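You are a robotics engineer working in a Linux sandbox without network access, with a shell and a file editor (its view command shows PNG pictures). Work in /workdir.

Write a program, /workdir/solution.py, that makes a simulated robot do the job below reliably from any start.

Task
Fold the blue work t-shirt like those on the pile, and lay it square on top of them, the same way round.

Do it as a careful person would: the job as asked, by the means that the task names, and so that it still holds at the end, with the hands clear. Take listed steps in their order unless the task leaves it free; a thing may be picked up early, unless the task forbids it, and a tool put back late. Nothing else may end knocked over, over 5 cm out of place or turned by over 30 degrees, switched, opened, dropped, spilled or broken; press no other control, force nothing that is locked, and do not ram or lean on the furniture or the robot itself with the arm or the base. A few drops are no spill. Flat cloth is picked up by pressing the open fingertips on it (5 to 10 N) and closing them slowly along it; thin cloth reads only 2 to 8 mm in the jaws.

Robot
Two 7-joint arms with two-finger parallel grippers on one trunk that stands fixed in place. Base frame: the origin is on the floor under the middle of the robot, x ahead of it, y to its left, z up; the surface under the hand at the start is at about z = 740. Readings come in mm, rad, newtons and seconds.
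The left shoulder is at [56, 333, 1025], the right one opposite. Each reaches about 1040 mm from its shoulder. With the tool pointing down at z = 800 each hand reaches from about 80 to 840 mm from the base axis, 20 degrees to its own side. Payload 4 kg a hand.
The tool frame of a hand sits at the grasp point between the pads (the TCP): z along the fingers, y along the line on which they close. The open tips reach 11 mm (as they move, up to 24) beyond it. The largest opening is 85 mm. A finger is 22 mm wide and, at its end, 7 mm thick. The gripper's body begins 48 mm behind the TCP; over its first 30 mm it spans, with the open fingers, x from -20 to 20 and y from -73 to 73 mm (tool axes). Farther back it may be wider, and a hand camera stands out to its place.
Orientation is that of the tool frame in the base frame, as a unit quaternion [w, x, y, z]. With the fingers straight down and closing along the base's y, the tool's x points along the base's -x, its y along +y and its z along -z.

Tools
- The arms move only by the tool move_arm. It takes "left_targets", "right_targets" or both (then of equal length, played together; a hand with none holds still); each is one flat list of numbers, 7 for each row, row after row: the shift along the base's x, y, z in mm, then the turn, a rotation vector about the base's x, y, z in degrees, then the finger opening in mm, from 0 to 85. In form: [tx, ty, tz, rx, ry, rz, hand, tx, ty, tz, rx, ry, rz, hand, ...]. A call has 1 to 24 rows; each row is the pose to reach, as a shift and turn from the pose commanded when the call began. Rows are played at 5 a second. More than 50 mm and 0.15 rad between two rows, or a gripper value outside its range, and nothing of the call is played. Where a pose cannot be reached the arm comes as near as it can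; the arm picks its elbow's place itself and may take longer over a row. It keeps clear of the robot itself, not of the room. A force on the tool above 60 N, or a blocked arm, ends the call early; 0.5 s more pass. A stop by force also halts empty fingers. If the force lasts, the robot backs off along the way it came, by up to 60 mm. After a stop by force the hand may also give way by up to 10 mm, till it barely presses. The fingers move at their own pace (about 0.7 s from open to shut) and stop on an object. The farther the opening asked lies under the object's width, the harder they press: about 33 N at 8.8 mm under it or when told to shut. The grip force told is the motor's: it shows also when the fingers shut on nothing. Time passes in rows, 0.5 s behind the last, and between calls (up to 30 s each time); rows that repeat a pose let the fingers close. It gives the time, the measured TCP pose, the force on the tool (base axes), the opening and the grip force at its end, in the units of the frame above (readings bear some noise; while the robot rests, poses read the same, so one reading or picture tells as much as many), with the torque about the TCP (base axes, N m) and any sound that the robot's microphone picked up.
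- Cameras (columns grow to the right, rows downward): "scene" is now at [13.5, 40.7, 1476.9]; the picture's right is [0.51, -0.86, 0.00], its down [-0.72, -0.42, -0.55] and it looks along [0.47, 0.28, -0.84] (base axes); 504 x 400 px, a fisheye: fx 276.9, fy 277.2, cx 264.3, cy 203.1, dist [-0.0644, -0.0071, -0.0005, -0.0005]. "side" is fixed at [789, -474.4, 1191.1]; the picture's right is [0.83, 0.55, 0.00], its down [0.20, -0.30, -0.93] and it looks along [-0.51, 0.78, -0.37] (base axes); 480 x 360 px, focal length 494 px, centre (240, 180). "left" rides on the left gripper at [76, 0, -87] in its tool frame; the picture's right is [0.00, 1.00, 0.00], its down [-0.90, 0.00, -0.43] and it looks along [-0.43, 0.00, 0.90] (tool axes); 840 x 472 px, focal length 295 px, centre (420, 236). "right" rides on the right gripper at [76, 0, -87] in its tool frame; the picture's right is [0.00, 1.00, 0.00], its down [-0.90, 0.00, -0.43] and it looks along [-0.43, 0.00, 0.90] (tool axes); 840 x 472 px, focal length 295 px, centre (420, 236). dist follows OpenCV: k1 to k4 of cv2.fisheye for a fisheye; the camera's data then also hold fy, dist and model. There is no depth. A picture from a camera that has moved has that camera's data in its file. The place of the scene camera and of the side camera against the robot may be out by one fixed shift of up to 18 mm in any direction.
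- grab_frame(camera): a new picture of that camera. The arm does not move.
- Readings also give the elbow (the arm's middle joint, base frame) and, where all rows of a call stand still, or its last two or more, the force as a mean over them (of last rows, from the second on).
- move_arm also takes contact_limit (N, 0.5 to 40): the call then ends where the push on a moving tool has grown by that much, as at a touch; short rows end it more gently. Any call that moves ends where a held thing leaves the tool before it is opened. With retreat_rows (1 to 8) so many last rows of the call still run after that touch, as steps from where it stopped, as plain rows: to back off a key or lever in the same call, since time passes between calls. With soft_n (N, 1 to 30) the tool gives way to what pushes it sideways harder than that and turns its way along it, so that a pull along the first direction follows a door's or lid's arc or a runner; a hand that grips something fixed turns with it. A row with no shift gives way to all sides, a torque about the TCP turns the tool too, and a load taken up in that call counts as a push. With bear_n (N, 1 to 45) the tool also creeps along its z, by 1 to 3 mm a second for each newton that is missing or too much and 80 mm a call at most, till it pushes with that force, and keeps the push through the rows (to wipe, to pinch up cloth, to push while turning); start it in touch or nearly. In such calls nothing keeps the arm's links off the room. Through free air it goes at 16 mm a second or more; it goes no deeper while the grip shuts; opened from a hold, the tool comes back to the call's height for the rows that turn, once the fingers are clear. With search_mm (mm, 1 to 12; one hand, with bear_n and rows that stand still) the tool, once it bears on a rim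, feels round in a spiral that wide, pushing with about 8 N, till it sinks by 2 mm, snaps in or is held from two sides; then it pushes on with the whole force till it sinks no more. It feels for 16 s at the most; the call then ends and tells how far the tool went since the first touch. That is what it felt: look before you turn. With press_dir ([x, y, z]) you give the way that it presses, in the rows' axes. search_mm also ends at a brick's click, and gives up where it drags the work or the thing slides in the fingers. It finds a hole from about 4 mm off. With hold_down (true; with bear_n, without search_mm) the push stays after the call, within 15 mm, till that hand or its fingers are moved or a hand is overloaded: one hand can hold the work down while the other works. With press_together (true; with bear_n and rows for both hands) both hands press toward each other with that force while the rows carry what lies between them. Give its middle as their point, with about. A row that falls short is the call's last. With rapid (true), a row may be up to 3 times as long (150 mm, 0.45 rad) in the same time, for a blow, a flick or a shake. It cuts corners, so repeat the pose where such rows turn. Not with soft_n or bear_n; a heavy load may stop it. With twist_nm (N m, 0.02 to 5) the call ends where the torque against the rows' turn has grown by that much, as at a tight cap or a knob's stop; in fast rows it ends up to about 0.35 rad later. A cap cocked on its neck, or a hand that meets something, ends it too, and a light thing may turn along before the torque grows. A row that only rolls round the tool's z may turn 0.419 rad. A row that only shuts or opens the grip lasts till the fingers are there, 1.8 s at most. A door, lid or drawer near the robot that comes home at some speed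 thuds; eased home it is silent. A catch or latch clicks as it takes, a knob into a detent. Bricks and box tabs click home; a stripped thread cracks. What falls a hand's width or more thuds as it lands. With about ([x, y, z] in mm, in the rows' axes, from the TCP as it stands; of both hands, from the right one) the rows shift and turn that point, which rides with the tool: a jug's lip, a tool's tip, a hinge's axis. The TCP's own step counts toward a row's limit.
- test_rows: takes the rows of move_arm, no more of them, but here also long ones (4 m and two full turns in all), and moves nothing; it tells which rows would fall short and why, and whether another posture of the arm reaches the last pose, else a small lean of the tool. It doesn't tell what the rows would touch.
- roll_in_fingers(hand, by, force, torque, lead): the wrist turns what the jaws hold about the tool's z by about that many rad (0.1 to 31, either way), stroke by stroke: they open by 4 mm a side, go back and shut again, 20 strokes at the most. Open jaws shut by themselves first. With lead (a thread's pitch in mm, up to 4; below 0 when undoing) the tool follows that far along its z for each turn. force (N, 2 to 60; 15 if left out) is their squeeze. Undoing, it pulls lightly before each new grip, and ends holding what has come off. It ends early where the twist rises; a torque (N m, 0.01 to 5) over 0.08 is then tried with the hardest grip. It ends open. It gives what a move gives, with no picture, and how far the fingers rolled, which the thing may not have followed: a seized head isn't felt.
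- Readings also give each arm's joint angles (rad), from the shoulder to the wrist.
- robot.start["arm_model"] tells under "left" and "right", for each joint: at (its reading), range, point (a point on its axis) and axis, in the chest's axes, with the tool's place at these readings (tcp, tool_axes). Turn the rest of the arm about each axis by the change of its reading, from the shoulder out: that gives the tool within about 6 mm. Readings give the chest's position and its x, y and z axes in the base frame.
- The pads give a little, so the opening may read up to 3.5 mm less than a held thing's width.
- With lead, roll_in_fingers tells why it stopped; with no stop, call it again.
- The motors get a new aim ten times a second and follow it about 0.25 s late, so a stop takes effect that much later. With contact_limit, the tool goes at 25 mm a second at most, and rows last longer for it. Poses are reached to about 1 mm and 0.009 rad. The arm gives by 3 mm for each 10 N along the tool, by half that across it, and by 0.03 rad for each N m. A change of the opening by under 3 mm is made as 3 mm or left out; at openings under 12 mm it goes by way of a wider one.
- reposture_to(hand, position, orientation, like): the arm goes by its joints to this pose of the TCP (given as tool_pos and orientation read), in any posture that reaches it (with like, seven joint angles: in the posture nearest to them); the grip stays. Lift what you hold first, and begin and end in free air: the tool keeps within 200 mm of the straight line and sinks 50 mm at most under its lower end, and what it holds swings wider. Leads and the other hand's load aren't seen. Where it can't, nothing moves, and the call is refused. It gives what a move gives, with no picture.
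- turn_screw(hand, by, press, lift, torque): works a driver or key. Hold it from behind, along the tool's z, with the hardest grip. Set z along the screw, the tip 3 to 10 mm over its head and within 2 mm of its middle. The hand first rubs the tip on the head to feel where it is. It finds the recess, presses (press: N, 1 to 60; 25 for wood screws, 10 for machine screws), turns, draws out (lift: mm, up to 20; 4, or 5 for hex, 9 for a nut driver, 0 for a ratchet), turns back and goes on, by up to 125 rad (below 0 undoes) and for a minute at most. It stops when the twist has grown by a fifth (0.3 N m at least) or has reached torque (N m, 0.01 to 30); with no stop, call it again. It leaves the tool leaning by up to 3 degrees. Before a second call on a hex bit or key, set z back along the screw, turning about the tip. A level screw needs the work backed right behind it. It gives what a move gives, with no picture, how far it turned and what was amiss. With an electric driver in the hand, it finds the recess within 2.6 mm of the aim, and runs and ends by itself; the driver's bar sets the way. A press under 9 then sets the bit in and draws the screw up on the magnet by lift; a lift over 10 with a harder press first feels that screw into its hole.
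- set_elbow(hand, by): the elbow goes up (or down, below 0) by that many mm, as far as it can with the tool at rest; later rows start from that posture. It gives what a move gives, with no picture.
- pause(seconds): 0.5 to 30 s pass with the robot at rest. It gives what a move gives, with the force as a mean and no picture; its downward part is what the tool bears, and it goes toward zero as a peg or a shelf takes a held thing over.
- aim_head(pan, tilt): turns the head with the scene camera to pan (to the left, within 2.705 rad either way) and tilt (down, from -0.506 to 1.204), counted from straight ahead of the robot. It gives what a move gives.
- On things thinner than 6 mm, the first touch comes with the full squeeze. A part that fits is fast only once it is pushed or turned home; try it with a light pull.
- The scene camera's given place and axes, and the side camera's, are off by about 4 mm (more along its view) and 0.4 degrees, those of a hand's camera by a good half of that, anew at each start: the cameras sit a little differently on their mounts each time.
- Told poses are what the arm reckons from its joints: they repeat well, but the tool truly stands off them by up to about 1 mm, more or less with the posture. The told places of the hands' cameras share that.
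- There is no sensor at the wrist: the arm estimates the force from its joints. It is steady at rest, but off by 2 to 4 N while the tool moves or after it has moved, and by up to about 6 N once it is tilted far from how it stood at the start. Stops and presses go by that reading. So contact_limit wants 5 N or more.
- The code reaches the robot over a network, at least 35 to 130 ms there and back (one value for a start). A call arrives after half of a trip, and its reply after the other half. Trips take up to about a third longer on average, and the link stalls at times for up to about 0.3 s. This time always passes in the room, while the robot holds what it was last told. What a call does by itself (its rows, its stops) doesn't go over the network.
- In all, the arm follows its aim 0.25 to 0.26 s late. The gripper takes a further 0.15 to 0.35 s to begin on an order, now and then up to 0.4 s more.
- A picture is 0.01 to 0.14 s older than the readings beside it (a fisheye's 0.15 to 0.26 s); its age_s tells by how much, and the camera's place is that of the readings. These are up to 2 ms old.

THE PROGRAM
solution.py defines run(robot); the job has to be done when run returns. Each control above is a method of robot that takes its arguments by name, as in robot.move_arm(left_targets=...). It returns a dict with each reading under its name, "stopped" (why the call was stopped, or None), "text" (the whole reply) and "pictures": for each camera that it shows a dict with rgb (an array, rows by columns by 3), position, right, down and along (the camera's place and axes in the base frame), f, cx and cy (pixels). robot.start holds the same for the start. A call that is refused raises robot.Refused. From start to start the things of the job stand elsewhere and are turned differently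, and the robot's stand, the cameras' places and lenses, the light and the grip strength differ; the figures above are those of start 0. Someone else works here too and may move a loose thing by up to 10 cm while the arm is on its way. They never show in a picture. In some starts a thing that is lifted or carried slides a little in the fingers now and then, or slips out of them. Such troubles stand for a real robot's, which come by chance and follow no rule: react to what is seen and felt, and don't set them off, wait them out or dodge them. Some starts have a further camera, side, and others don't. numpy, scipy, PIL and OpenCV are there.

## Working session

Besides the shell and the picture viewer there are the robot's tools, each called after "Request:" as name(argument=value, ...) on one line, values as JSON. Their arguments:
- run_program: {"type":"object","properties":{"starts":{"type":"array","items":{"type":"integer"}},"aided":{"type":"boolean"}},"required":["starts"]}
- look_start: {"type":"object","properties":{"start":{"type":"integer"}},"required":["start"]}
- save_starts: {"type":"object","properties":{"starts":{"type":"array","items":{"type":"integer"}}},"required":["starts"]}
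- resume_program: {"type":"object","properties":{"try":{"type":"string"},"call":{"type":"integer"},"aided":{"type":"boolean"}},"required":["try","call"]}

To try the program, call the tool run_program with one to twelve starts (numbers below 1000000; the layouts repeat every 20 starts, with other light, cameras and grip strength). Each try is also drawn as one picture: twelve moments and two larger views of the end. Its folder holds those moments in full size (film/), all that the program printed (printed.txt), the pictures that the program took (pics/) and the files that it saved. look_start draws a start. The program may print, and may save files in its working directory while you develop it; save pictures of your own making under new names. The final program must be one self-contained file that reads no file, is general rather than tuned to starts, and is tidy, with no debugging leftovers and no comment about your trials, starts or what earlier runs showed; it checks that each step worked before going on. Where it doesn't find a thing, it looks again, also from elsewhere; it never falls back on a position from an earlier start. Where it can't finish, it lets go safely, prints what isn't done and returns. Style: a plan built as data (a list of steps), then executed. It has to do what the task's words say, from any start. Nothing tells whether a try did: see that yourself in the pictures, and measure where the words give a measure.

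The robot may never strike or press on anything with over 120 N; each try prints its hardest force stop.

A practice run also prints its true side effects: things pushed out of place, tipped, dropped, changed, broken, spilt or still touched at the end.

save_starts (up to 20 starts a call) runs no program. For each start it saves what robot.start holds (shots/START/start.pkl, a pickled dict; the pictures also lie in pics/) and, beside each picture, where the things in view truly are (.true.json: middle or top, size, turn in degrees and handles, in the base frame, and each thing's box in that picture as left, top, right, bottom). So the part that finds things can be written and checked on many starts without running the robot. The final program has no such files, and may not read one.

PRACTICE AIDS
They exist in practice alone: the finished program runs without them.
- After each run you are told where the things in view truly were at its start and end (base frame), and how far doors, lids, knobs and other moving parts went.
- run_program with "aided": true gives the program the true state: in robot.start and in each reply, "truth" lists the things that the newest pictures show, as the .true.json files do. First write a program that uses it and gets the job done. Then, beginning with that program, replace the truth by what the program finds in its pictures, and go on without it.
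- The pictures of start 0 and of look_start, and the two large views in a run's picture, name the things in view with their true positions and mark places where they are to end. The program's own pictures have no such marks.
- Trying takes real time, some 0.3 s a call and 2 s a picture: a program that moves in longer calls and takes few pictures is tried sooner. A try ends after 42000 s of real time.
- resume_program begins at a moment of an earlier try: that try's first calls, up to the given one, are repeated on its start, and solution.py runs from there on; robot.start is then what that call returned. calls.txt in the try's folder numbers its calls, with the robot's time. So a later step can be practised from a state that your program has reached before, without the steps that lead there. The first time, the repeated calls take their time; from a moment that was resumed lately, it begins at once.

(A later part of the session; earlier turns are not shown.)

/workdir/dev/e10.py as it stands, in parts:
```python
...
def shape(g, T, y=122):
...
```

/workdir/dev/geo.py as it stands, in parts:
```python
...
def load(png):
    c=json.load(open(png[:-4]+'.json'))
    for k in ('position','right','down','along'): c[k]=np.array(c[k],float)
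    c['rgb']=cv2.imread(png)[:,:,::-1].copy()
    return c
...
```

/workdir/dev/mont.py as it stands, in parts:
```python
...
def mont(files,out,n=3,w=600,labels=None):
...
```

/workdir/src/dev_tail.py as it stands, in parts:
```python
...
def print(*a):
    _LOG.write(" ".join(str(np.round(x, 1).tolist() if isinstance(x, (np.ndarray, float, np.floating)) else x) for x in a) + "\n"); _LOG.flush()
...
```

```bash
cd /workdir; cat dev/lib3.py; echo ------; cat dev/e10.py
```

```text
import time, builtins, traceback
import numpy as np
import cv2
from scipy import ndimage
from scipy.spatial.transform import Rotation as Rot
_LOG = open("log.txt", "w")
def print(*a, **k):
    builtins.print(*a, file=_LOG, flush=True)

HANDS = ("left", "right")
SIDE = {"left": 1, "right": -1}
OTHER = {"left": "right", "right": "left"}
SHOULDER = {"left": np.array([60.0, 330, 1025]), "right": np.array([60.0, -330, 1025])}
UPPER, FORE, TIP = 421.0, 314.0, 22.0
TOOL = 310.0 + TIP
DOWN = Rot.from_quat([1, 0, 0, 0])
TZ = 740.0

def P(xy, z):
    return np.array([xy[0], xy[1], z], float)

def unit(v):
    v = np.asarray(v, float); return v / np.linalg.norm(v)

def heading(v):
    return np.degrees(np.arctan2(v[1], v[0]))

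def bearing(h, p):
    return heading(np.asarray(p)[:2] - SHOULDER[h][:2])

def lean(h, p, span=700.0):
    d = np.asarray(p) - SHOULDER[h]
    t = np.radians(np.arange(-40, 100, 0.25))
    r, z = np.hypot(d[0], d[1]) - TOOL * np.sin(t), d[2] + TOOL * np.cos(t)
    n = np.hypot(r, z)
    fore = np.arctan2(z, r) - np.arccos(np.clip((n * n + FORE ** 2 - UPPER ** 2) / (2 * n * FORE), -1, 1))
    bend = fore - (t - np.pi / 2)
    cost = 0.05 * np.abs(np.degrees(t)) + np.maximum(n - span, 0) + np.maximum(300 - n, 0) + 300 * np.maximum(np.abs(bend) - 1.8, 0)
    return np.degrees(t[np.argmin(cost)])

def attitude(h, p, psi):
    b = np.radians(bearing(h, p))
    t = np.radians(lean(h, p))
    return Rot.from_rotvec(t * np.array([np.sin(b), -np.cos(b), 0])) * Rot.from_euler("z", psi, degrees=True) * DOWN

def pitched(psi, t):
    return Rot.from_euler("ZY", [psi, -t], degrees=True) * DOWN

def level(h, p, psi, free=90, span=712.0):
    a, t = np.meshgrid(psi + np.arange(-free, free + 1, 3.0), np.arange(-60, 61, 1.0))
    d = np.asarray(p) - SHOULDER[h]
    ar, tr = np.radians(a), np.radians(t)
    n = np.sqrt((d[0] - TOOL * np.sin(tr) * np.cos(ar)) ** 2 + (d[1] - TOOL * np.sin(tr) * np.sin(ar)) ** 2 + (d[2] + TOOL * np.cos(tr)) ** 2)
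    cost = np.abs(t) + np.maximum(np.abs(t) - 25, 0) + 0.4 * np.abs(a - psi) + 10 * np.maximum(n - span, 0) + 10 * np.maximum(280 - n, 0)
    i = np.argmin(cost)
    return a.flat[i], pitched(a.flat[i], t.flat[i])

def W(pos=None, psi=None, grip=None, rot=None):
    return (pos, psi, grip, rot)

class Rig:
    def __init__(s, robot):
        s.robot = robot
        s.last = robot.start
        s.pos, s.rot, s.grip, s.psi = {}, {}, {}, {}
        for h in HANDS:
            s.sync(h)
            w = s.last[h + "_grip_width"]
            s.grip[h] = 0.0 if w < 20 and s.last[h + "_finger_force"] > 3 else min(85.0, w)
            z = s.rot[h].apply([0, 0, 1])
            ax = np.cross(z, [0, 0, -1])
            un = Rot.from_rotvec(ax / (np.linalg.norm(ax) + 1e-9) * np.arccos(np.clip(-z[2], -1, 1)))
            s.psi[h] = heading((un * s.rot[h]).apply([1, 0, 0]))
        s.t0 = time.time(); s.n = 0
    def measured(s, h):
        q = s.last[h + "_orientation"]
        r = Rot.from_quat([q[1], q[2], q[3], q[0]])
        return np.array(s.last[h + "_tool_pos"], float) + r.apply([0, 0, TIP]), r
    def sync(s, h):
        s.pos[h], s.rot[h] = s.measured(h)
    def log(s, tag):
        r = s.last; s.n += 1
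        print(f"{s.n} [{tag}] real {time.time()-s.t0:.0f} t {r['t']:.1f} {(r['stopped'] or '')[:75]}", *(f"| {h[0]} {np.round(s.measured(h)[0]).astype(int).tolist()} F {r[h+'_wrist_force']} w {r[h+'_grip_width']} g {r[h+'_finger_force']}" for h in HANDS))
    def truth(s):
        out = None
        for t in s.last.get("truth", []) or []:
            if "work" in t["name"]:
                print("   truth", {k: np.round(v).astype(int).tolist() if k != "lies_open" else v for k, v in t.items() if k not in ("name", "box", "corners")})
                out = t
            if "folded" in t["name"]:
                print("   pile", t["centre"], t["yaw"], t["tilt"])
        return out
    def go(s, left=None, right=None, step=45.0, turn=0.135, hold=0, tag="go", **kw):
        ways = {h: (w if isinstance(w, list) else [w]) for h, w in (("left", left), ("right", right)) if w is not None}
        cur = {h: np.r_[s.pos[h], s.psi[h], s.grip[h]] for h in ways}
        rot = {h: s.rot[h] for h in ways}
        track = {h: [] for h in ways}
        for i in range(max(len(w) for w in ways.values())):
            nxt, off0, off1 = {}, {}, {}
            for h, w in ways.items():
                pos, psi, grip, want = w[min(i, len(w) - 1)]
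                v = nxt[h] = cur[h].copy()
                for k, x in ((slice(0, 3), pos), (3, psi), (4, grip)):
                    if x is not None:
                        v[k] = x
                if isinstance(want, str):
                    want = rot[h]
                off0[h] = (rot[h] * attitude(h, cur[h][:3], cur[h][3]).inv()).as_rotvec()
                off1[h] = np.zeros(3) if want is None else (want * attitude(h, v[:3], v[3]).inv()).as_rotvec()
            def at(h, u):
                v = cur[h] + u * (nxt[h] - cur[h])
                r = Rot.from_rotvec((1 - u) * off0[h] + u * off1[h]) * attitude(h, v[:3], v[3])
                return v, r, v[:3] - r.apply([0, 0, TIP])
            us = np.linspace(0, 1, 41)
            cost = np.zeros(40)
            for h in ways:
                _, rs, ps = zip(*[at(h, u) for u in us])
                rs = Rot.concatenate(rs)
                cost = np.maximum(cost, np.maximum((rs[1:] * rs[:-1].inv()).magnitude() / turn, np.linalg.norm(np.diff(ps, axis=0), axis=1) / step))
            acc = np.r_[0, np.cumsum(cost + 1e-6)]
            k = max(1, int(np.ceil(acc[-1] - 1e-3)))
            for u in np.interp(np.arange(1, k + 1) / k * acc[-1], acc, us):
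                for h in ways:
                    track[h].append(at(h, u))
            cur = nxt
            rot = {h: track[h][-1][1] for h in ways}
        for h in ways:
            track[h] += [track[h][-1]] * hold
        total = len(next(iter(track.values())))
        for i in range(0, total, 24):
            args = {}
            for h in ways:
                flat, tcp = [], s.pos[h] - s.rot[h].apply([0, 0, TIP])
                for v, r, p in track[h][i:i + 24]:
                    flat += list(p - tcp) + list(np.degrees((r * s.rot[h].inv()).as_rotvec())) + [min(85.0, max(0.0, v[4]))]
                args[h + "_targets"] = [round(float(v), 3) for v in flat]
            s.last = s.robot.move_arm(**args, **kw)
            short = False
            for h in ways:
                v, r, _ = track[h][min(i + 23, total - 1)]
                s.pos[h], s.psi[h], s.grip[h], s.rot[h] = v[:3], v[3], v[4], r
                err = np.linalg.norm(s.measured(h)[0] - s.pos[h])
                if s.last["stopped"] or "bear_n" in kw or err > 12:
                    if not s.last["stopped"] and "bear_n" not in kw:
                        print("   SHORT", h, round(err, 1), s.last[h + "_joint angles"], [l for l in s.last["text"].split("\n") if "reach" in l or "row" in l]); short = True
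                    s.sync(h)
            s.log(tag)
            if s.last["stopped"] or short:
                break
        return s.last
    def fingers(s, hands, w, **kw):
        s.last = s.robot.move_arm(**{h + "_targets": [0, 0, 0, 0, 0, 0, w] for h in hands}, **kw)
        for h in hands:
            s.grip[h] = w
            if kw: s.sync(h)
        s.log("fingers")
    def post(s, h, p, psi, rot=None):
        rot = rot or attitude(h, p, psi)
        x, y, z, w = rot.as_quat()
        s.last = s.robot.reposture_to(hand=h, position=[float(v) for v in p - rot.apply([0, 0, TIP])], orientation=[w, x, y, z], like=[0, 0.4, 0, 1.4, 0, 1.3, 0])
        s.sync(h); s.psi[h] = psi; s.log("post")
    def pic(s, cam):
        r = s.robot.grab_frame(camera=cam)
        s.last = {**s.last, **r}; s.n += 1
        return r["pictures"][cam]
    def head(s, pan, tilt):
        s.last = s.robot.aim_head(pan=pan, tilt=tilt); s.n += 1

LAYOUT = {(571,43):0,(607,-282):1,(539,-83):2,(559,-32):3,(431,-20):4,(483,57):5,(579,-406):6,(539,-268):7,(603,128):8,(423,28):9,(555,-187):10,(570,46):11,(497,15):12,(595,124):13,(448,8):14,(611,-512):15,(532,34):16,(537,92):17,(492,-369):18,(469,-403):19}
OFF = {0:(0,0),1:(0,-400),2:(-50,-150),3:(0,-100),4:(-100,-100),5:(-100,-100),6:(-50,-450),7:(-50,-350),8:(0,0),9:(-100,-100),10:(0,-300),11:(0,0),12:(0,-100),13:(0,0),14:(-100,-100),15:(50,-550),16:(-100,-100),17:(0,0),18:(-100,-400),19:(-100,-450)}

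def work(r):
    return [t for t in r["truth"] if "work" in t["name"]][0]

def layout(robot):
    c = work(robot.start)["centre"]
    return LAYOUT[min(LAYOUT, key=lambda k: abs(k[0] - c[0]) + abs(k[1] - c[1]))]

def heap_frame(robot):
    t = work(robot.start)
    A = np.array([[466, 22], [571, 77], [502, 172], [513, -3], [696, 124]], float)
    B = np.array(t["own_corners"] + [t["neck"]])[:, :2]
    a = (A - A.mean(0)) @ [1, 1j]; b = (B - B.mean(0)) @ [1, 1j]
    ang = np.angle((b * a.conj()).sum())
    def f(x, y):
        z = (complex(x, y) - A.mean(0) @ [1, 1j]) * np.exp(1j * ang) + B.mean(0) @ [1, 1j]
        return np.array([z.real, z.imag])
    return f, np.degrees(ang)

def corners(t):
    return [np.array(c[:2], float) for c in t["own_corners"]] + [np.array(t["neck"][:2], float)]

def over(p, q, h, z=756, z0=746):
    p, q = np.asarray(p)[:2], np.asarray(q)[:2]
    return [W(P(p + (q - p) * s, z0 + (z - z0) * s + h * k), rot="keep" if s < 0.2 else None) for s, k in ((0.12, 0.45), (0.35, 0.9), (0.55, 1.0), (0.8, 0.65), (1.0, 0.0))]

def clear(g, h, z=860):
    return W(P(g.pos[h], max(g.pos[h][2], z)))

def release(g, hands, w=32, up=90):
    g.fingers(hands, w)
    g.go(**{h: W(g.pos[h] + [0, 0, up]) for h in hands}, tag="up")

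def pinch(g, spots, w=34, z=740, force=6, top=0, free=90):
    ways = {}
    for h, (xy, psi) in spots.items():
        psi, r = level(h, P(xy, z), psi, free)
        ways[h] = [clear(g, h), W(P(xy, z + 110), psi, w), W(P(xy, z + 16 + top), rot=r)]
    g.go(**ways, tag="down")
    for h, (xy, psi) in spots.items():
        g.go(**{h: W(P(xy, z - 14), rot="keep")}, contact_limit=5, step=10, tag="touch")
    g.fingers(spots, 0, bear_n=force, press_dir=[0, 0, -1])

def view(g, x, y, park=None, z=1210, h="right"):
    r = pitched(0, 25)
    d = P((x, y), z) - r.apply([0, 0, TOOL]) - SHOULDER[h]
    lim = np.sqrt(700 ** 2 - d[0] ** 2 - d[2] ** 2)
    y = np.clip(y, SHOULDER[h][1] - lim, SHOULDER[h][1] + lim)
    kw = {h: [clear(g, h), W(P((x, y), z), 0, 85, r)]}
    if park is not None:
        kw[OTHER[h]] = [clear(g, OTHER[h]), W(park, 0)]
    g.go(**kw, tag="view")
    pic = g.pic(h)
    return pic, g.truth()

def blue_points(pic, x0, x1, y0, y1, z=745, res=2.0):
    X, Y = np.meshgrid(np.arange(x0, x1, res), np.arange(y0, y1, res), indexing="ij")
    d = np.stack([X, Y, X * 0 + z], -1) - np.array(pic["position"])
    zz = d @ np.array(pic["along"])
    u = (pic["cx"] + pic["f"] * (d @ np.array(pic["right"])) / zz).astype(np.float32)
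    v = (pic["cy"] + pic["f"] * (d @ np.array(pic["down"])) / zz).astype(np.float32)
    im = cv2.remap(np.asarray(pic["rgb"]).astype(np.float32), u, v, cv2.INTER_LINEAR)
    m = (im[..., 2] - im[..., 0]) / (im[..., 2] + im[..., 0] + 20) > 0.12
    m = ndimage.binary_fill_holes(ndimage.binary_opening(m, iterations=1))
    lab, n = ndimage.label(m)
    m = lab == 1 + np.argmax(np.bincount(lab.ravel())[1:])
    return np.c_[X[m], Y[m]]
------

def push(g, y0, y1, x, low=738):
    s = np.sign(y1 - y0)
    a, b = np.array([x, y0]), np.array([x, y1])
    psi, r = level("right", P(a, low), -90, 0)
    a[1] -= s * 40 * max(0, -s * r.apply([0, 0, 1])[1])
    psi, r = level("right", P(a, low), -90, 0)
    _, r1 = level("right", P(b, low), -90, 0)
    g.go(right=[clear(g, "right"), W(P(a, 860), psi, 85), W(P(a, 790), rot=r)], tag="above")
    g.go(right=W(P(a, low), rot=r), contact_limit=6, step=12, tag="in")
    g.go(right=W(P(b, g.pos["right"][2]), rot=r1), step=14, tag="push")
    g.go(right=[W(g.pos["right"] - [0, s * 8, 0], rot="keep"), W(g.pos["right"] + [0, -s * 8, 110])], tag="out")

def both(g, T, pts, half, psis=None, **kw):
    g.go(**{h: [W(T(x, y + SIDE[h] * half, z), None if psis is None else SIDE[h] * psis) for x, y, z in pts] for h in HANDS}, **kw)

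def swap(g, robot, T, v):
    f, ang = heap_frame(robot)
    a, b = f(515, 165), f(458, -38)
    pinch(g, {"left": (a, 0), "right": (b, 0)}, 40)
    A, B = f(600, 240), f(385, 190)
    c = (A + B) / 2
    c[1] = max(c[1], -270); c[0] = max(c[0], T(470, 0, 0)[0])
    c[1] = min(c[1], T(0, 300, 0)[1])
    be = np.radians((bearing("left", c) + bearing("right", c)) / 2)
    e = np.array([np.cos(be), np.sin(be)])
    A, B = c + 118 * e, c - 118 * e
    pl, rl = level("left", P(A, 745), -45); pr, rr = level("right", P(B, 745), 0)
    pr = np.degrees(be) - 180 + 90
    pr, rr = level("right", P(B, 745), pr)
    mid = (b + B) / 2; mid[0] = min(b[0], B[0]) - 20
    g.go(left=[W(P(a, 790)), W(P((a + A) / 2 + [0, 30], 830), pl), W(P(A, 800)), W(P(A, 748), rot=rl)],
         right=[W(P(b, 790)), W(P(mid, 830), pr), W(P(B, 800)), W(P(B, 748), rot=rr)], tag="wheel")
    g.fingers(HANDS, 40)
    n = np.array([-e[1], e[0]])
    g.go(left=[W(P(A, 860)), W(P(A + 120 * n - 40 * e, 880)), W(P(B + 230 * n + 40 * e, 880))], right=[W(P(B, 860)), W(P(B - 120 * n + 40 * e, 880)), W(P(A - 230 * n - 40 * e, 880))], tag="change")
    g.pic("scene"); g.truth()
    pinch(g, {"right": (A - 4 * n, np.degrees(be) + 45), "left": (B - 4 * n, np.degrees(be) + 90)}, 40)
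    g.go(left=[W(P(B, 850)), W(P(B + 90 * n + 20 * e, 950), 0)], right=[W(P(A, 850)), W(P(A - 150 * n - 40 * e, 950), 0)], tag="part")
    yc = 122
    g.go(right=[W(T(400, yc - 250, 1180)), W(T(370, yc - 350, 1290)), W(T(370, yc - 350, 1210)), W(T(600, yc - 280, 1010)), W(T(680, yc - 210, 880)), W(T(680, yc - 210, 770))],
         left=[W(T(400, yc + 150, 1180)), W(T(370, yc + 220, 1250)), W(T(370, yc + 220, 1170)), W(T(600, yc + 240, 980)), W(T(680, yc + 230, 900)), W(T(680, yc + 230, 830))], tag="lay1")
    g.fingers(HANDS, 40)

def look(g, T, y=122):
    return view(g, *T(365, y, 0)[:2], park=T(400, 620, 1050) if T(0, 0, 0)[1] < -200 else np.array([330.0, 600, 1150]))

def zlay(g, T, v):
    pic, t = look(g, T)
    b, a, _, _, _ = corners(t)
    if a[1] > b[1]:
        raise RuntimeError("not swapped")
    e = unit(b - a); n = np.array([e[1], -e[0]])
    a, b = a + 14 * e + 12 * n, b - 14 * e + 12 * n
    ps = v["psi"]
    pinch(g, {"left": (b, -ps), "right": (a, ps)})
    x0, yc = v["x0"], 122
    both(g, T, [(430, yc, 950), (360, yc, 1250), (x0, yc, 1415)], 208, tag="lift", hold=2)
    g.pic("scene"); g.truth()
    far = v["far"]
    both(g, T, [(x0 + 3, yc, 1375), (x0 + 85, yc, 1300), (x0 + far + 15, yc, 1385 - far), (x0 + far - 40, yc, 1320 - far), (x0 + 170, yc, 815), (x0 + 112, yc, 760)], 208, tag="zlay", step=40)
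    release(g, HANDS)

def shape(g, T, y=122):
    pic, t = look(g, T, y)
    x0, y0, _ = T(270, -195, 0); x1, y1, _ = T(980, 480, 0)
    pts = blue_points(pic, x0, x1, y0, y1)
    N = corners(t)[4]
    u = np.array([1.0, 0])
    for _ in range(3):
        l = np.array([-u[1], u[0]]); U, V = (pts - N) @ u, (pts - N) @ l
        vs = np.arange(-110, 111, 10); us = np.array([U[np.abs(V - q) < 5].max() for q in vs])
        k, c = np.polyfit(vs, us, 1)
        u = unit(u - k * l)
    l = np.array([-u[1], u[0]]); U, V = (pts - N) @ u, (pts - N) @ l
    L = c
    tips = U[np.abs(V) < 110].min()
    edge = lambda s, uu: (s * V[np.abs(U - uu) < 6]).max()
    print("   shape N", N, "dir", round(heading(u), 1), "L", round(L), "tips", round(tips), "left", [round(edge(1, q)) for q in range(50, int(L) - 5, 40)], "right", [round(edge(-1, q)) for q in range(50, int(L) - 5, 40)])
    return N, u, l, L, tips, edge

def sides(g, T, v):
    N, u, l, L, tips, edge = shape(g, T)
    half = v["half"]
    def spot(s, kind):
        if kind == "corner":
            uu = L - 22; vv = edge(s, L - 35) - 16
        elif kind == "sleeve":
            uu = 135; vv = min(edge(s, uu) - 22, 275)
        else:
            uu = 215; vv = edge(s, uu) - 18
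        return N + u * uu + l * s * vv, N + u * uu + l * s * (2 * half - vv), vv - half
    def fold(jobs):
        jobs = {h: j for h, j in jobs.items() if j[2] > 0}
        if not jobs:
            return
        pinch(g, {h: (j[0], j[3]) for h, j in jobs.items()})
        for group in ([list(jobs)] if v["sides"] == "pair" else [[h] for h in jobs]):
            g.go(**{h: over(jobs[h][0], jobs[h][1], 15 + 0.8 * jobs[h][2], 760) for h in group}, step=25, tag="fold")
            g.fingers(group, 32)
            g.go(**{h: [W(g.pos[h] + [0, 0, 70]), W(g.pos[h] + [0, 150 * SIDE[h], 120])] for h in group}, tag="up")
    if v["sides"] == "pair":
        for s in (1, -1):
            near, far = ("left", "right") if s < 0 else ("right", "left")
            fold({far: spot(s, "corner") + (0,), near: spot(s, "sleeve") + (SIDE[near] * 90,)})
            N, u, l, L, tips, edge = shape(g, T)
    else:
        for kind in v["sides"]:
            fold({h: spot(SIDE[h], kind) + (SIDE[h] * v["spsi"] if kind == "corner" else 0,) for h in HANDS})
            N, u, l, L, tips, edge = shape(g, T)
    return N, u, l, L, tips, edge

def place(g, T, v, S):
    N, u, l, L, tips, edge = S
    dx, dy, _ = T(0, 0, 0)
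    need = 330 - np.sqrt(1015 ** 2 - (675 + dx - 60) ** 2) - (-352 + 122 + dy)
    shift = need if need > 0 else 0
    if shift:
        g.go(left=W(T(400, 620, 1050)))
        push(g, -508 + dy, -494 + dy + shift, 480 + dx)
        view(g, 370 + dx, -352 + shift + dy)
    ins = v["ins"]
    a, b = N + u * (L - 12) + l * (edge(1, L - 30) - ins), N + u * (L - 12) - l * (edge(-1, L - 30) - ins)
    pinch(g, {"left": (a, 90), "right": (b, -90)}, 44, 740, top=14)
    half = np.linalg.norm(a - b) / 2
    yc = -352 + shift
    m = (a + b) / 2 - [dx, dy]
    H = L - tips - 12
    both(g, T, [(m[0] - 15, m[1], 830), (m[0] - 110, m[1], 1000), (m[0] - 160, m[1], 800 + H + 10), (640, yc, 800 + H + 10), (668, yc, 795 + H)], half, 90, hold=3, tag="carry")
    g.pic("scene")
    both(g, T, [(665, yc, 775 + H), (590, yc, 705 + H), (375, yc, 850), (318, yc, 792)], half, step=35, tag="lay")
    release(g, HANDS, 40)
    view(g, 365 + dx, yc + dy, park=T(400, 300, 1050))
    if shift:
        push(g, yc + dy + 185, -352 + dy + 152, 480 + dx)
        view(g, 365 + dx, -352 + dy)

VARIANTS = {
    0: dict(psi=50, x0=315, far=400, half=135, sides=("sleeve", "corner"), spsi=90, ins=16),
    13: dict(psi=50, x0=315, far=370, half=135, sides=("corner", "sleeve"), spsi=90, ins=16),
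    4: dict(psi=30, x0=315, far=430, half=135, sides="pair", spsi=0, ins=22),
    12: dict(psi=70, x0=315, far=400, half=135, sides=("middle", "corner"), spsi=60, ins=22),
    6: dict(psi=50, x0=315, far=400, half=135, sides=("corner", "sleeve"), spsi=60, ins=16),
    10: dict(psi=50, x0=315, far=400, half=135, sides=("sleeve", "corner"), spsi=60, ins=22),
}

def run(robot):
    g = Rig(robot)
    k = layout(robot); dx, dy = OFF[k]; v = VARIANTS[k]
    T = lambda x, y, z: np.array([x + dx, y + dy, z], float)
    try:
        g.head(np.arctan2(122 + dy, 500 + dx), 0.9)
        g.post("left", g.pos["left"], 0); g.post("right", g.pos["right"], 0)
        look(g, T, 60)
        swap(g, robot, T, v)
        zlay(g, T, v)
        place(g, T, v, sides(g, T, v))
    except Exception:
        print(traceback.format_exc())
```

```bash
cd /workdir; cat dev/e11.py | head -120; cat dev/mont.py dev/views.py dev/seq.py dev/stages.py dev/lg.sh; for d in runs/017*; do echo $d $(ls $d/pics | grep png); done; cat runs/017_start21/log.txt
```

```text
def press(g, spots, z=740, w=85):
    g.go(**{h: [clear(g, h), W(P(p, z + 110), psi, w), W(P(p, z + 20))] for h, (p, psi) in spots.items()}, tag="down")
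    for h, (p, psi) in spots.items():
        g.go(**{h: W(P(p, z - 22))}, contact_limit=5, step=10, tag="touch")

def spin(g, c, ang, move=(0, 0)):
    ways = {}
    for h in HANDS:
        z0 = complex(*(g.pos[h][:2] - c))
        ways[h] = []
        for k in np.linspace(0, 1, 7)[1:]:
            z = z0 * np.exp(1j * np.radians(ang * k))
            ways[h].append(W(P(c + np.array(move) * k + [z.real, z.imag], g.pos[h][2]), g.psi[h] + ang * k))
    g.go(**ways, step=25, bear_n=4, press_dir=[0, 0, -1], tag="spin")
    g.go(**{h: W(g.pos[h] + [0, 0, 90]) for h in HANDS}, tag="up")

def run(robot):
    g = Rig(robot)
    dx, dy = -100, -100
    T = lambda x, y, z: np.array([x + dx, y + dy, z], float)
    V = lambda: view(g, 380 + dx, 100 + dy, park=T(380, 560, 1100))
    press(g, {"right": (T(650, 20, 0)[:2], 0)})
    g.go(right=W(g.pos["right"] + [-220, 60, 0]), step=25, bear_n=4, tag="slide")
    g.go(right=W(g.pos["right"] + [0, 0, 100]))
    pic, t = V()
    for turn in range(2):
        pts = blue_points(pic, 270 + dx, 980 + dx, -195 + dy, 480 + dy)
        c = pts.mean(0)
        ang = heading(c - corners(t)[4])
        e = np.array([np.cos(np.radians(ang)), np.sin(np.radians(ang))]); l = np.array([-e[1], e[0]])
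        cands = [c + a * e + b * l for a in (-95, 125) for b in (-95, 95)]
        L = min(cands, key=lambda p: abs(heading(p - c) - 45)); R = min(cands, key=lambda p: abs(heading(c - p) - 45))
        print(c, ang, L, R)
        press(g, {"left": (L, 45), "right": (R, -135)})
        spin(g, c, 90, T(540, 110, 0)[:2] - c)
        pic, t = V()
import sys,cv2,numpy as np,glob,os
def mont(files,out,n=3,w=600,labels=None):
    ims=[]
    for i,f in enumerate(files):
        im=cv2.imread(f) if isinstance(f,str) else f
        im=cv2.resize(im,(w,int(im.shape[0]*w/im.shape[1])),interpolation=cv2.INTER_AREA if im.shape[1]>w else cv2.INTER_CUBIC)
        lab=labels[i] if labels else (('/'.join(f.split('/')[-3::2])) if isinstance(f,str) else str(i))
        cv2.putText(im,lab,(4,16),0,0.5,(0,0,0),3);cv2.putText(im,lab,(4,16),0,0.5,(0,255,255),1)
        ims.append(im)
    rows=[]
    for k in range(0,len(ims),n):
        r=ims[k:k+n];h=max(i.shape[0] for i in r)
        r=[np.pad(i,((0,h-i.shape[0]),(0,0),(0,0))) for i in r]
        while len(r)<n: r.append(r[0]*0)
        rows.append(np.hstack(r))
    cv2.imwrite(out,np.vstack(rows))
if __name__=='__main__':
    mont(sys.argv[3:],'/workdir/v/m.png',int(sys.argv[1]),int(sys.argv[2]))
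import sys,glob; sys.path.insert(0,'/workdir/dev')
from geo import *; from mont import mont
OFF = {0:(0,0),1:(0,-400),2:(-50,-150),3:(0,-100),4:(-100,-100),5:(-100,-100),6:(-50,-450),7:(-50,-350),8:(0,0),9:(-100,-100),10:(0,-300),11:(0,0),12:(0,-100),13:(0,0),14:(-100,-100),15:(50,-550),16:(-100,-100),17:(0,0),18:(-100,-400),19:(-100,-450)}
# usage: views.py cols width y0 y1 file...
n,w,y0,y1=map(int,sys.argv[1:5]); ims=[];lab=[]
for f in sys.argv[5:]:
    k=int(f.split('_start')[1].split('/')[0]); dx,dy=OFF[k%20]
    c=load(f); c['position']=c['position']-[dx,dy,0]
    o=ortho(c,270,1010,y0,y1,748,1.0); o=np.clip(255*(o/255.)**0.75,0,255).astype(np.uint8)
    ims.append(grid(o,270,1010,y0,y1,1.0)); lab.append(f'{k}:'+f.split('/')[-1][:-4])
mont(ims,'/workdir/v/m.png',n,w,lab)
import sys,glob; sys.path.insert(0,'/workdir/dev')
from geo import *; from mont import mont
OFF = {0:(0,0),1:(0,-400),2:(-50,-150),3:(0,-100),4:(-100,-100),5:(-100,-100),6:(-50,-450),7:(-50,-350),8:(0,0),9:(-100,-100),10:(0,-300),11:(0,0),12:(0,-100),13:(0,0),14:(-100,-100),15:(50,-550),16:(-100,-100),17:(0,0),18:(-100,-400),19:(-100,-450)}
# usage: seq.py RUN idx,idx width starts...   (right-hand looks, T frame, window centred under the camera)
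run=sys.argv[1]; idx=[int(i) for i in sys.argv[2].split(',')]; w=int(sys.argv[3]); ims=[];lab=[]
for k in sys.argv[4:]:
    fs=[f for f in sorted(glob.glob(f'/workdir/runs/{run}_start{k}/pics/*_right.png')) if '/000_' not in f]
    dx,dy=OFF[int(k)%20]
    for i in idx:
        if i>=len(fs): ims.append(np.zeros((560,720,3),np.uint8)); lab.append('-'); continue
        c=load(fs[i]); c['position']=c['position']-[dx,dy,0]; y=int(round(c['position'][1]/10)*10); z=748 if y>-100 else 782
        o=ortho(c,260,820,y-360,y+360,z,1.0); o=np.clip(255*(o/255.)**0.75,0,255).astype(np.uint8)
        ims.append(grid(o,260,820,y-360,y+360,1.0)); lab.append(f'{k}:'+fs[i].split('/')[-1][:3])
mont(ims,'/workdir/v/m.png',len(idx),w,lab)
import sys,glob; sys.path.insert(0,'/workdir/dev')
from geo import *; from mont import mont
OFF = {0:(0,0),1:(0,-400),2:(-50,-150),3:(0,-100),4:(-100,-100),5:(-100,-100),6:(-50,-450),7:(-50,-350),8:(0,0),9:(-100,-100),10:(0,-300),11:(0,0),12:(0,-100),13:(0,0),14:(-100,-100),15:(50,-550),16:(-100,-100),17:(0,0),18:(-100,-400),19:(-100,-450)}
# usage: stages.py RUN idx,idx,.. width start...
run=sys.argv[1]; idx=[int(i) for i in sys.argv[2].split(',')]; w=int(sys.argv[3])
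ims=[];lab=[]
for k in sys.argv[4:]:
    fs=sorted(glob.glob(f'/workdir/runs/{run}_start{k}/pics/*_scene.png'))
    dx,dy=OFF[int(k)%20]
    for i in idx:
        if i>=len(fs): ims.append(np.zeros((385,500,3),np.uint8)); lab.append('-'); continue
        c=load(fs[i]); c['position']=c['position']-[dx,dy,0]
        ims.append(grid(ortho(c,250,1020,-520,480,745,2.0),250,1020,-520,480,2.0)); lab.append(f'{k}:{i}')
mont(ims,'/workdir/v/m.png',len(idx),w,lab)
#!/bin/bash
r=$1; shift
for k in "$@"; do echo "== $k"; sed -E 's/real [0-9]+ //; s/F \[[^]]*\] //g; s/stopped in row [0-9]+ \([a-z]+ hand\): the force on the tool changed by as much as/TOUCH/' /workdir/runs/${r}_start$k/log.txt | cut -c1-230; done
runs/017_start21 000_left.png 000_right.png 000_scene.png 000_side.png 005_right.png 007_right.png 009_right.png 012_right.png
runs/017_start22 000_left.png 000_right.png 000_scene.png 000_side.png 005_right.png 007_right.png 009_right.png 012_right.png
runs/017_start25 000_left.png 000_right.png 000_scene.png 000_side.png 005_right.png 007_right.png 009_right.png 012_right.png
runs/017_start27 000_left.png 000_right.png 000_scene.png 000_side.png 005_right.png 007_right.png 009_right.png 012_right.png
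runs/017_start28 000_left.png 000_right.png 000_scene.png 000_side.png 005_right.png 007_right.png 009_right.png 012_right.png
runs/017_start29 000_left.png 000_right.png 000_scene.png 000_side.png 005_right.png 007_right.png 009_right.png 012_right.png
runs/017_start31 000_left.png 000_right.png 000_scene.png 000_side.png 005_right.png 007_right.png 009_right.png 012_right.png
runs/017_start35 000_left.png 000_right.png 000_scene.png 000_side.png 005_right.png 007_right.png 009_right.png 012_right.png
runs/017_start36 000_left.png 000_right.png 000_scene.png 000_side.png 005_right.png 007_right.png 009_right.png 012_right.png
runs/017_start37 000_left.png 000_right.png 000_scene.png 000_side.png 005_right.png 007_right.png 009_right.png 012_right.png
runs/017_start38 000_left.png 000_right.png 000_scene.png 000_side.png 005_right.png 007_right.png 009_right.png 012_right.png
runs/017_start39 000_left.png 000_right.png 000_scene.png 000_side.png 005_right.png 007_right.png 009_right.png 012_right.png
layout 15 None
1 [run.unwind] real 5 t 6.0  | l [389, 607, 1101] lean 0 F [-0.2, -3.4, 0.8] w 85.2 g 0.0
2 [run.unwind] real 13 t 13.5  | r [378, -308, 1203] lean 10 F [-0.6, 4.3, 0.1] w 85.2 g 0.2
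4 [run.run] real 15 t 14.7  | r [476, -308, 1237] lean 28 F [-0.3, 2.7, -2.2] w 85.2 g 0.1
     truth {'centre': [607, -283, 777], 'top_z': 848, 'own_corners': [[515, -336, 742], [596, -250, 742], [500, -183, 741], [567, -345, 741]], 'neck': [699, -166, 742]}
6 [run.run] real 19 t 17.9  | r [476, -706, 1237] lean 28 F [1.2, 1.4, 1.5] w 85.2 g 0.0
     truth {'centre': [607, -283, 777], 'top_z': 848, 'own_corners': [[515, -336, 742], [596, -250, 742], [500, -183, 741], [567, -345, 741]], 'neck': [699, -166, 742]}
8 [run.run] real 21 t 19.1  | r [378, -707, 1204] lean 11 F [1.9, 2.8, -0.7] w 85.2 g 0.0
```

```bash
cd /workdir; python3 dev/mont.py 4 480 runs/017_start21/pics/0{05,07,09,12}_right.png runs/017_start22/pics/0{05,07,09,12}_right.png runs/017_start28/pics/0{05,07,09,12}_right.png runs/017_start35/pics/0{05,07,09,12}_right.png runs/017_start39/pics/0{05,07,09,12}_right.png; python3 dev/mont.py 2 900 start0/pics/000_scene.png start0/pics/000_side.png && cp v/m.png v/m2.png;  python3 dev/mont.py 4 480 runs/017_start21/pics/0{05,07,09,12}_right.png runs/017_start22/pics/0{05,07,09,12}_right.png runs/017_start28/pics/0{05,07,09,12}_right.png runs/017_start35/pics/0{05,07,09,12}_right.png runs/017_start39/pics/0{05,07,09,12}_right.png
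```

```text
(no output)
```

View /workdir/v/m.png

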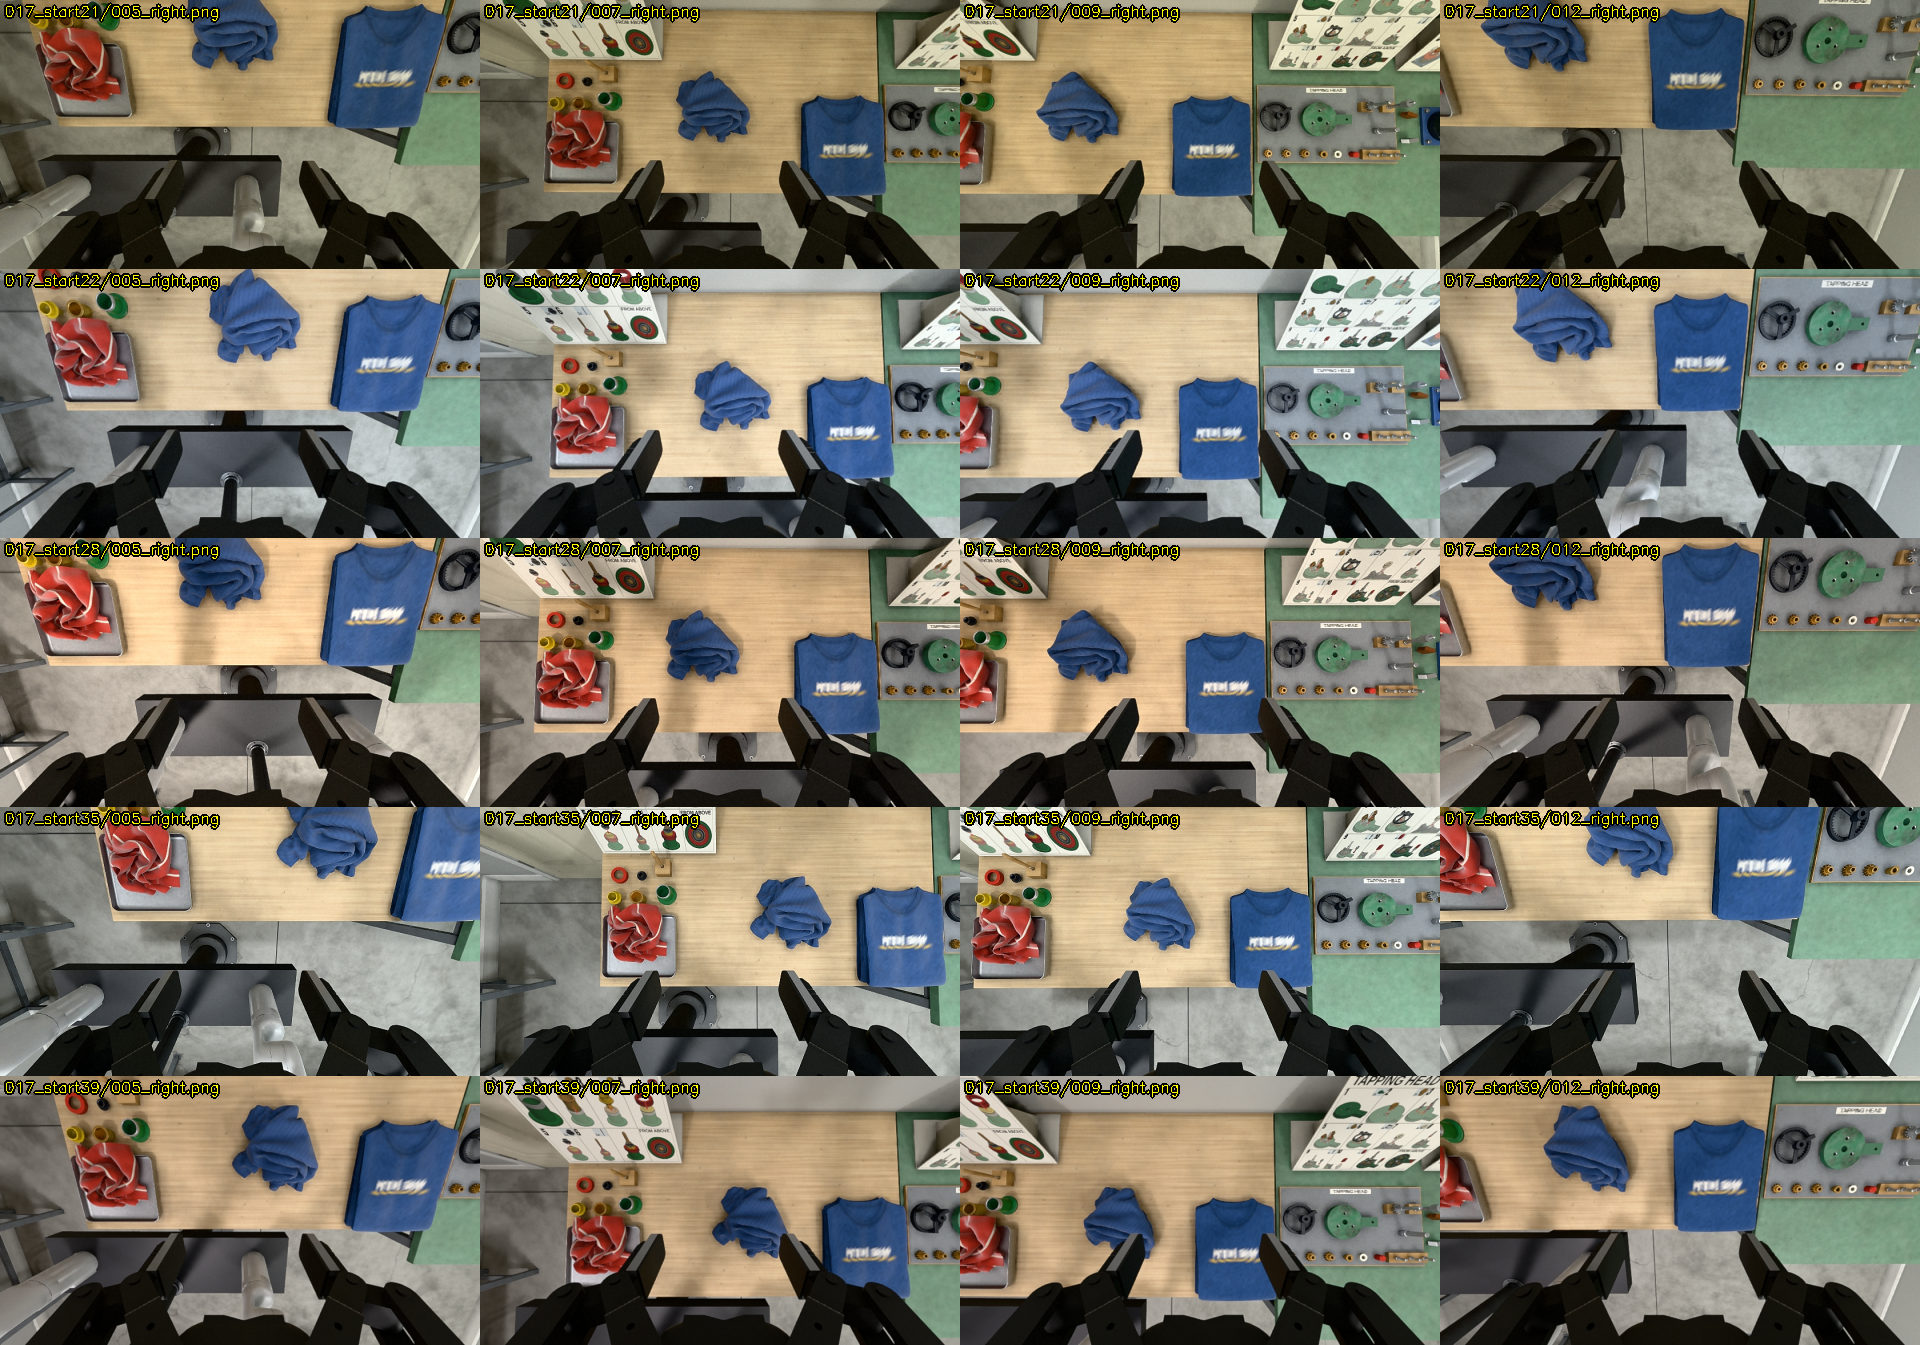

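View /workdir/v/m2.png

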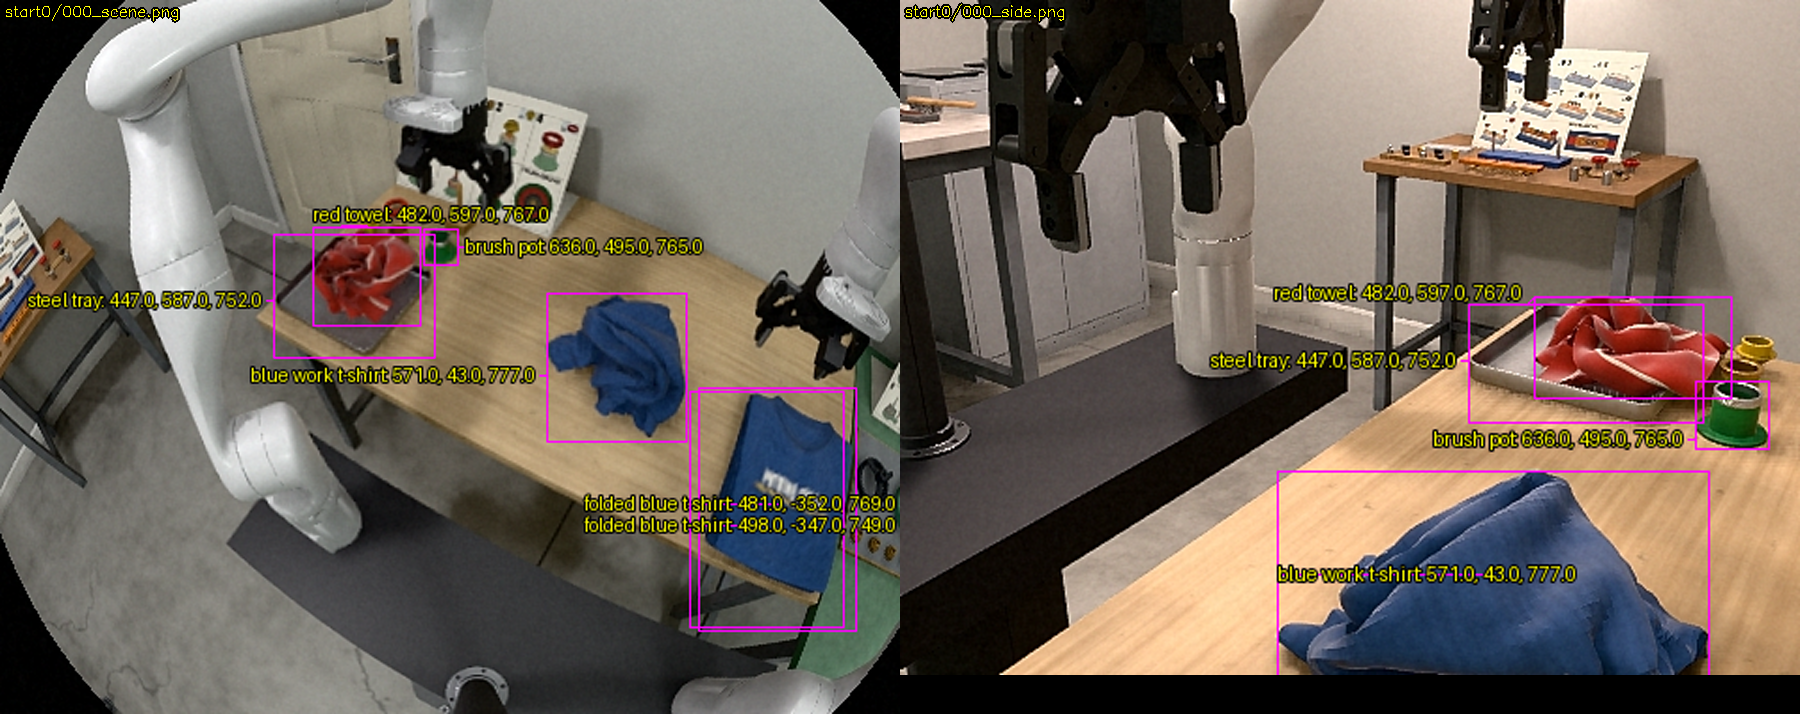

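```bash
cd /workdir; cat > src/b_vision.py <<'EOF'


# -------------------------------------------------------------------- vision

CELL = 2.0
GRID = np.stack(np.meshgrid(np.arange(100, 1100, CELL), np.arange(-1200, 1000, CELL), indexing="ij"), -1)
LAST_FREE_ROW = 280         # below this row of a hand's picture come its fingers


def cell_of(points):
    cells = np.round((np.asarray(points)[..., :2] - GRID[0, 0]) / CELL).astype(int)
    return tuple(np.moveaxis(np.clip(cells, 0, np.array(GRID.shape[:2]) - 1), -1, 0))


def filled(polygon):
    mask = np.zeros(GRID.shape[:2], np.uint8)
    return cv2.fillPoly(mask, [np.int32(np.stack(cell_of(polygon)[::-1], -1))], 1) > 0


def grown(mask, by):
    return ndimage.distance_transform_edt(~mask) * CELL <= by


def blobs(mask, least_area):
    """The connected parts of a mask, the largest first."""
    labels, _ = ndimage.label(mask)
    areas = np.bincount(labels.ravel())[1:] * CELL ** 2
    return [labels == i + 1 for i in np.argsort(-areas) if areas[i] >= least_area]


class TopView:
    """Pictures laid flat on one level and joined into a map."""

    def __init__(self, pictures, level):
        self.eye = np.mean([picture["position"] for picture in pictures], axis=0)
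        self.level = level
        self.rgb = np.zeros(GRID.shape[:2] + (3,), np.float32)
        best = np.zeros(GRID.shape[:2])
        for picture in pictures:
            rays = np.dstack([GRID, np.full(best.shape, level)]) - picture["position"]
            depth = np.maximum(rays @ picture["along"], 1)
            column = picture["cx"] + picture["f"] * (rays @ picture["right"]) / depth
            row = picture["cy"] + picture["f"] * (rays @ picture["down"]) / depth
            rgb = np.float32(picture["rgb"])
            margin = np.min([column, rgb.shape[1] - 1 - column, row, LAST_FREE_ROW - row], axis=0)
            better = margin > best
            self.rgb[better] = cv2.remap(rgb, np.float32(column), np.float32(row), cv2.INTER_LINEAR)[better]
            best = np.maximum(best, margin)
        self.seen = best > 0
        red, green, blue = np.moveaxis(self.rgb, -1, 0)
        dye = ndimage.binary_opening((blue - red) / (blue + red + 20) > 0.12)
        self.cloth = ndimage.binary_fill_holes(dye)
        self.wood = ndimage.binary_opening(((red - blue) / (red + blue + 20) > 0.08) & (red > green)
                                           & (red - green < 1.6 * (green - blue)), iterations=2)
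        self.logo = self.cloth & ~dye & (green > 1.5 * np.median(green[dye] if dye.any() else 0))
EOF
cat > dev/vt.py <<'EOF'
import sys,glob,json; sys.path.insert(0,'/workdir/dev')
import geo; from mont import mont
import os
src=''.join(open('/workdir/src/'+f).read() for f in ('a_base.py','b_vision.py','c_steps.py') if os.path.exists('/workdir/src/'+f))
exec(compile(src,'src','exec'))
OFF = {0:(0,0),1:(0,-400),2:(-50,-150),3:(0,-100),4:(-100,-100),5:(-100,-100),6:(-50,-450),7:(-50,-350),8:(0,0),9:(-100,-100),10:(0,-300),11:(0,0),12:(0,-100),13:(0,0),14:(-100,-100),15:(50,-550),16:(-100,-100),17:(0,0),18:(-100,-400),19:(-100,-450)}
def pics(run,k): return [geo.load(f) for f in sorted(glob.glob(f'/workdir/runs/{run}_start{k}/pics/*_right.png')) if '/000_' not in f]
class Canvas:
    def __init__(s,rgb,x0,x1,y0,y1,res=1.0,gamma=0.8):
        xs=np.arange(x1,x0,-res);ys=np.arange(y1,y0,-res);X,Y=np.meshgrid(xs,ys,indexing='ij')
        o=cv2.remap(np.float32(rgb),np.float32((Y-GRID[0,0,1])/CELL),np.float32((X-GRID[0,0,0])/CELL),cv2.INTER_LINEAR)
        s.im=np.ascontiguousarray(np.clip(255*(np.maximum(o,0)/255)**gamma,0,255).astype(np.uint8)[:,:,::-1]);s.a=(x1,y1,res)
    def p(s,q): return (int(round((s.a[1]-q[1])/s.a[2])),int(round((s.a[0]-q[0])/s.a[2])))
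    def dot(s,q,c=(0,0,255),r=4): cv2.circle(s.im,s.p(q),r,c,-1)
    def line(s,pts,c=(0,255,255),closed=False): cv2.polylines(s.im,[np.int32([s.p(q) for q in pts])],closed,c,1)
    def mask(s,m,c=(0,255,0)):
        for k in cv2.findContours(np.uint8(m),cv2.RETR_LIST,cv2.CHAIN_APPROX_NONE)[0]: s.line(GRID[k[:,0,1],k[:,0,0]],c,True)
EOF
cat > /tmp/t1.py <<'EOF'
exec(open('/workdir/dev/vt.py').read())
import time
ims=[]
for k in (21,22,25,28,35,39):
    P=pics('017',k); t=time.time(); v=TopView(P,742); print(time.time()-t,[np.round(p['position']) for p in P[:2]])
    dx,dy=OFF[k%20]
    c=Canvas(v.rgb,200+dx,1100+dx,-700+dy,800+dy,1.6); c.mask(v.wood,(0,0,255)); c.mask(v.cloth); c.mask(v.logo,(255,0,255)); ims.append(c.im)
mont(ims,'/workdir/v/m.png',2,940)
EOF
python3 /tmp/t1.py
```

```text
0.20580816268920898 [array([ 433., -309., 1323.]), array([ 491., -308., 1368.])]
0.16986703872680664 [array([ 433.,  -36., 1323.]), array([ 492.,  -37., 1368.])]
0.11726188659667969 [array([ 432.,  -27., 1323.]), array([ 491.,  -28., 1367.])]
0.12539434432983398 [array([ 432.,   70., 1323.]), array([ 491.,   71., 1368.])]
0.14159774780273438 [array([ 433., -250., 1324.]), array([ 494., -249., 1367.])]
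0.12269711494445801 [array([ 433., -281., 1323.]), array([ 491., -281., 1367.])]
```

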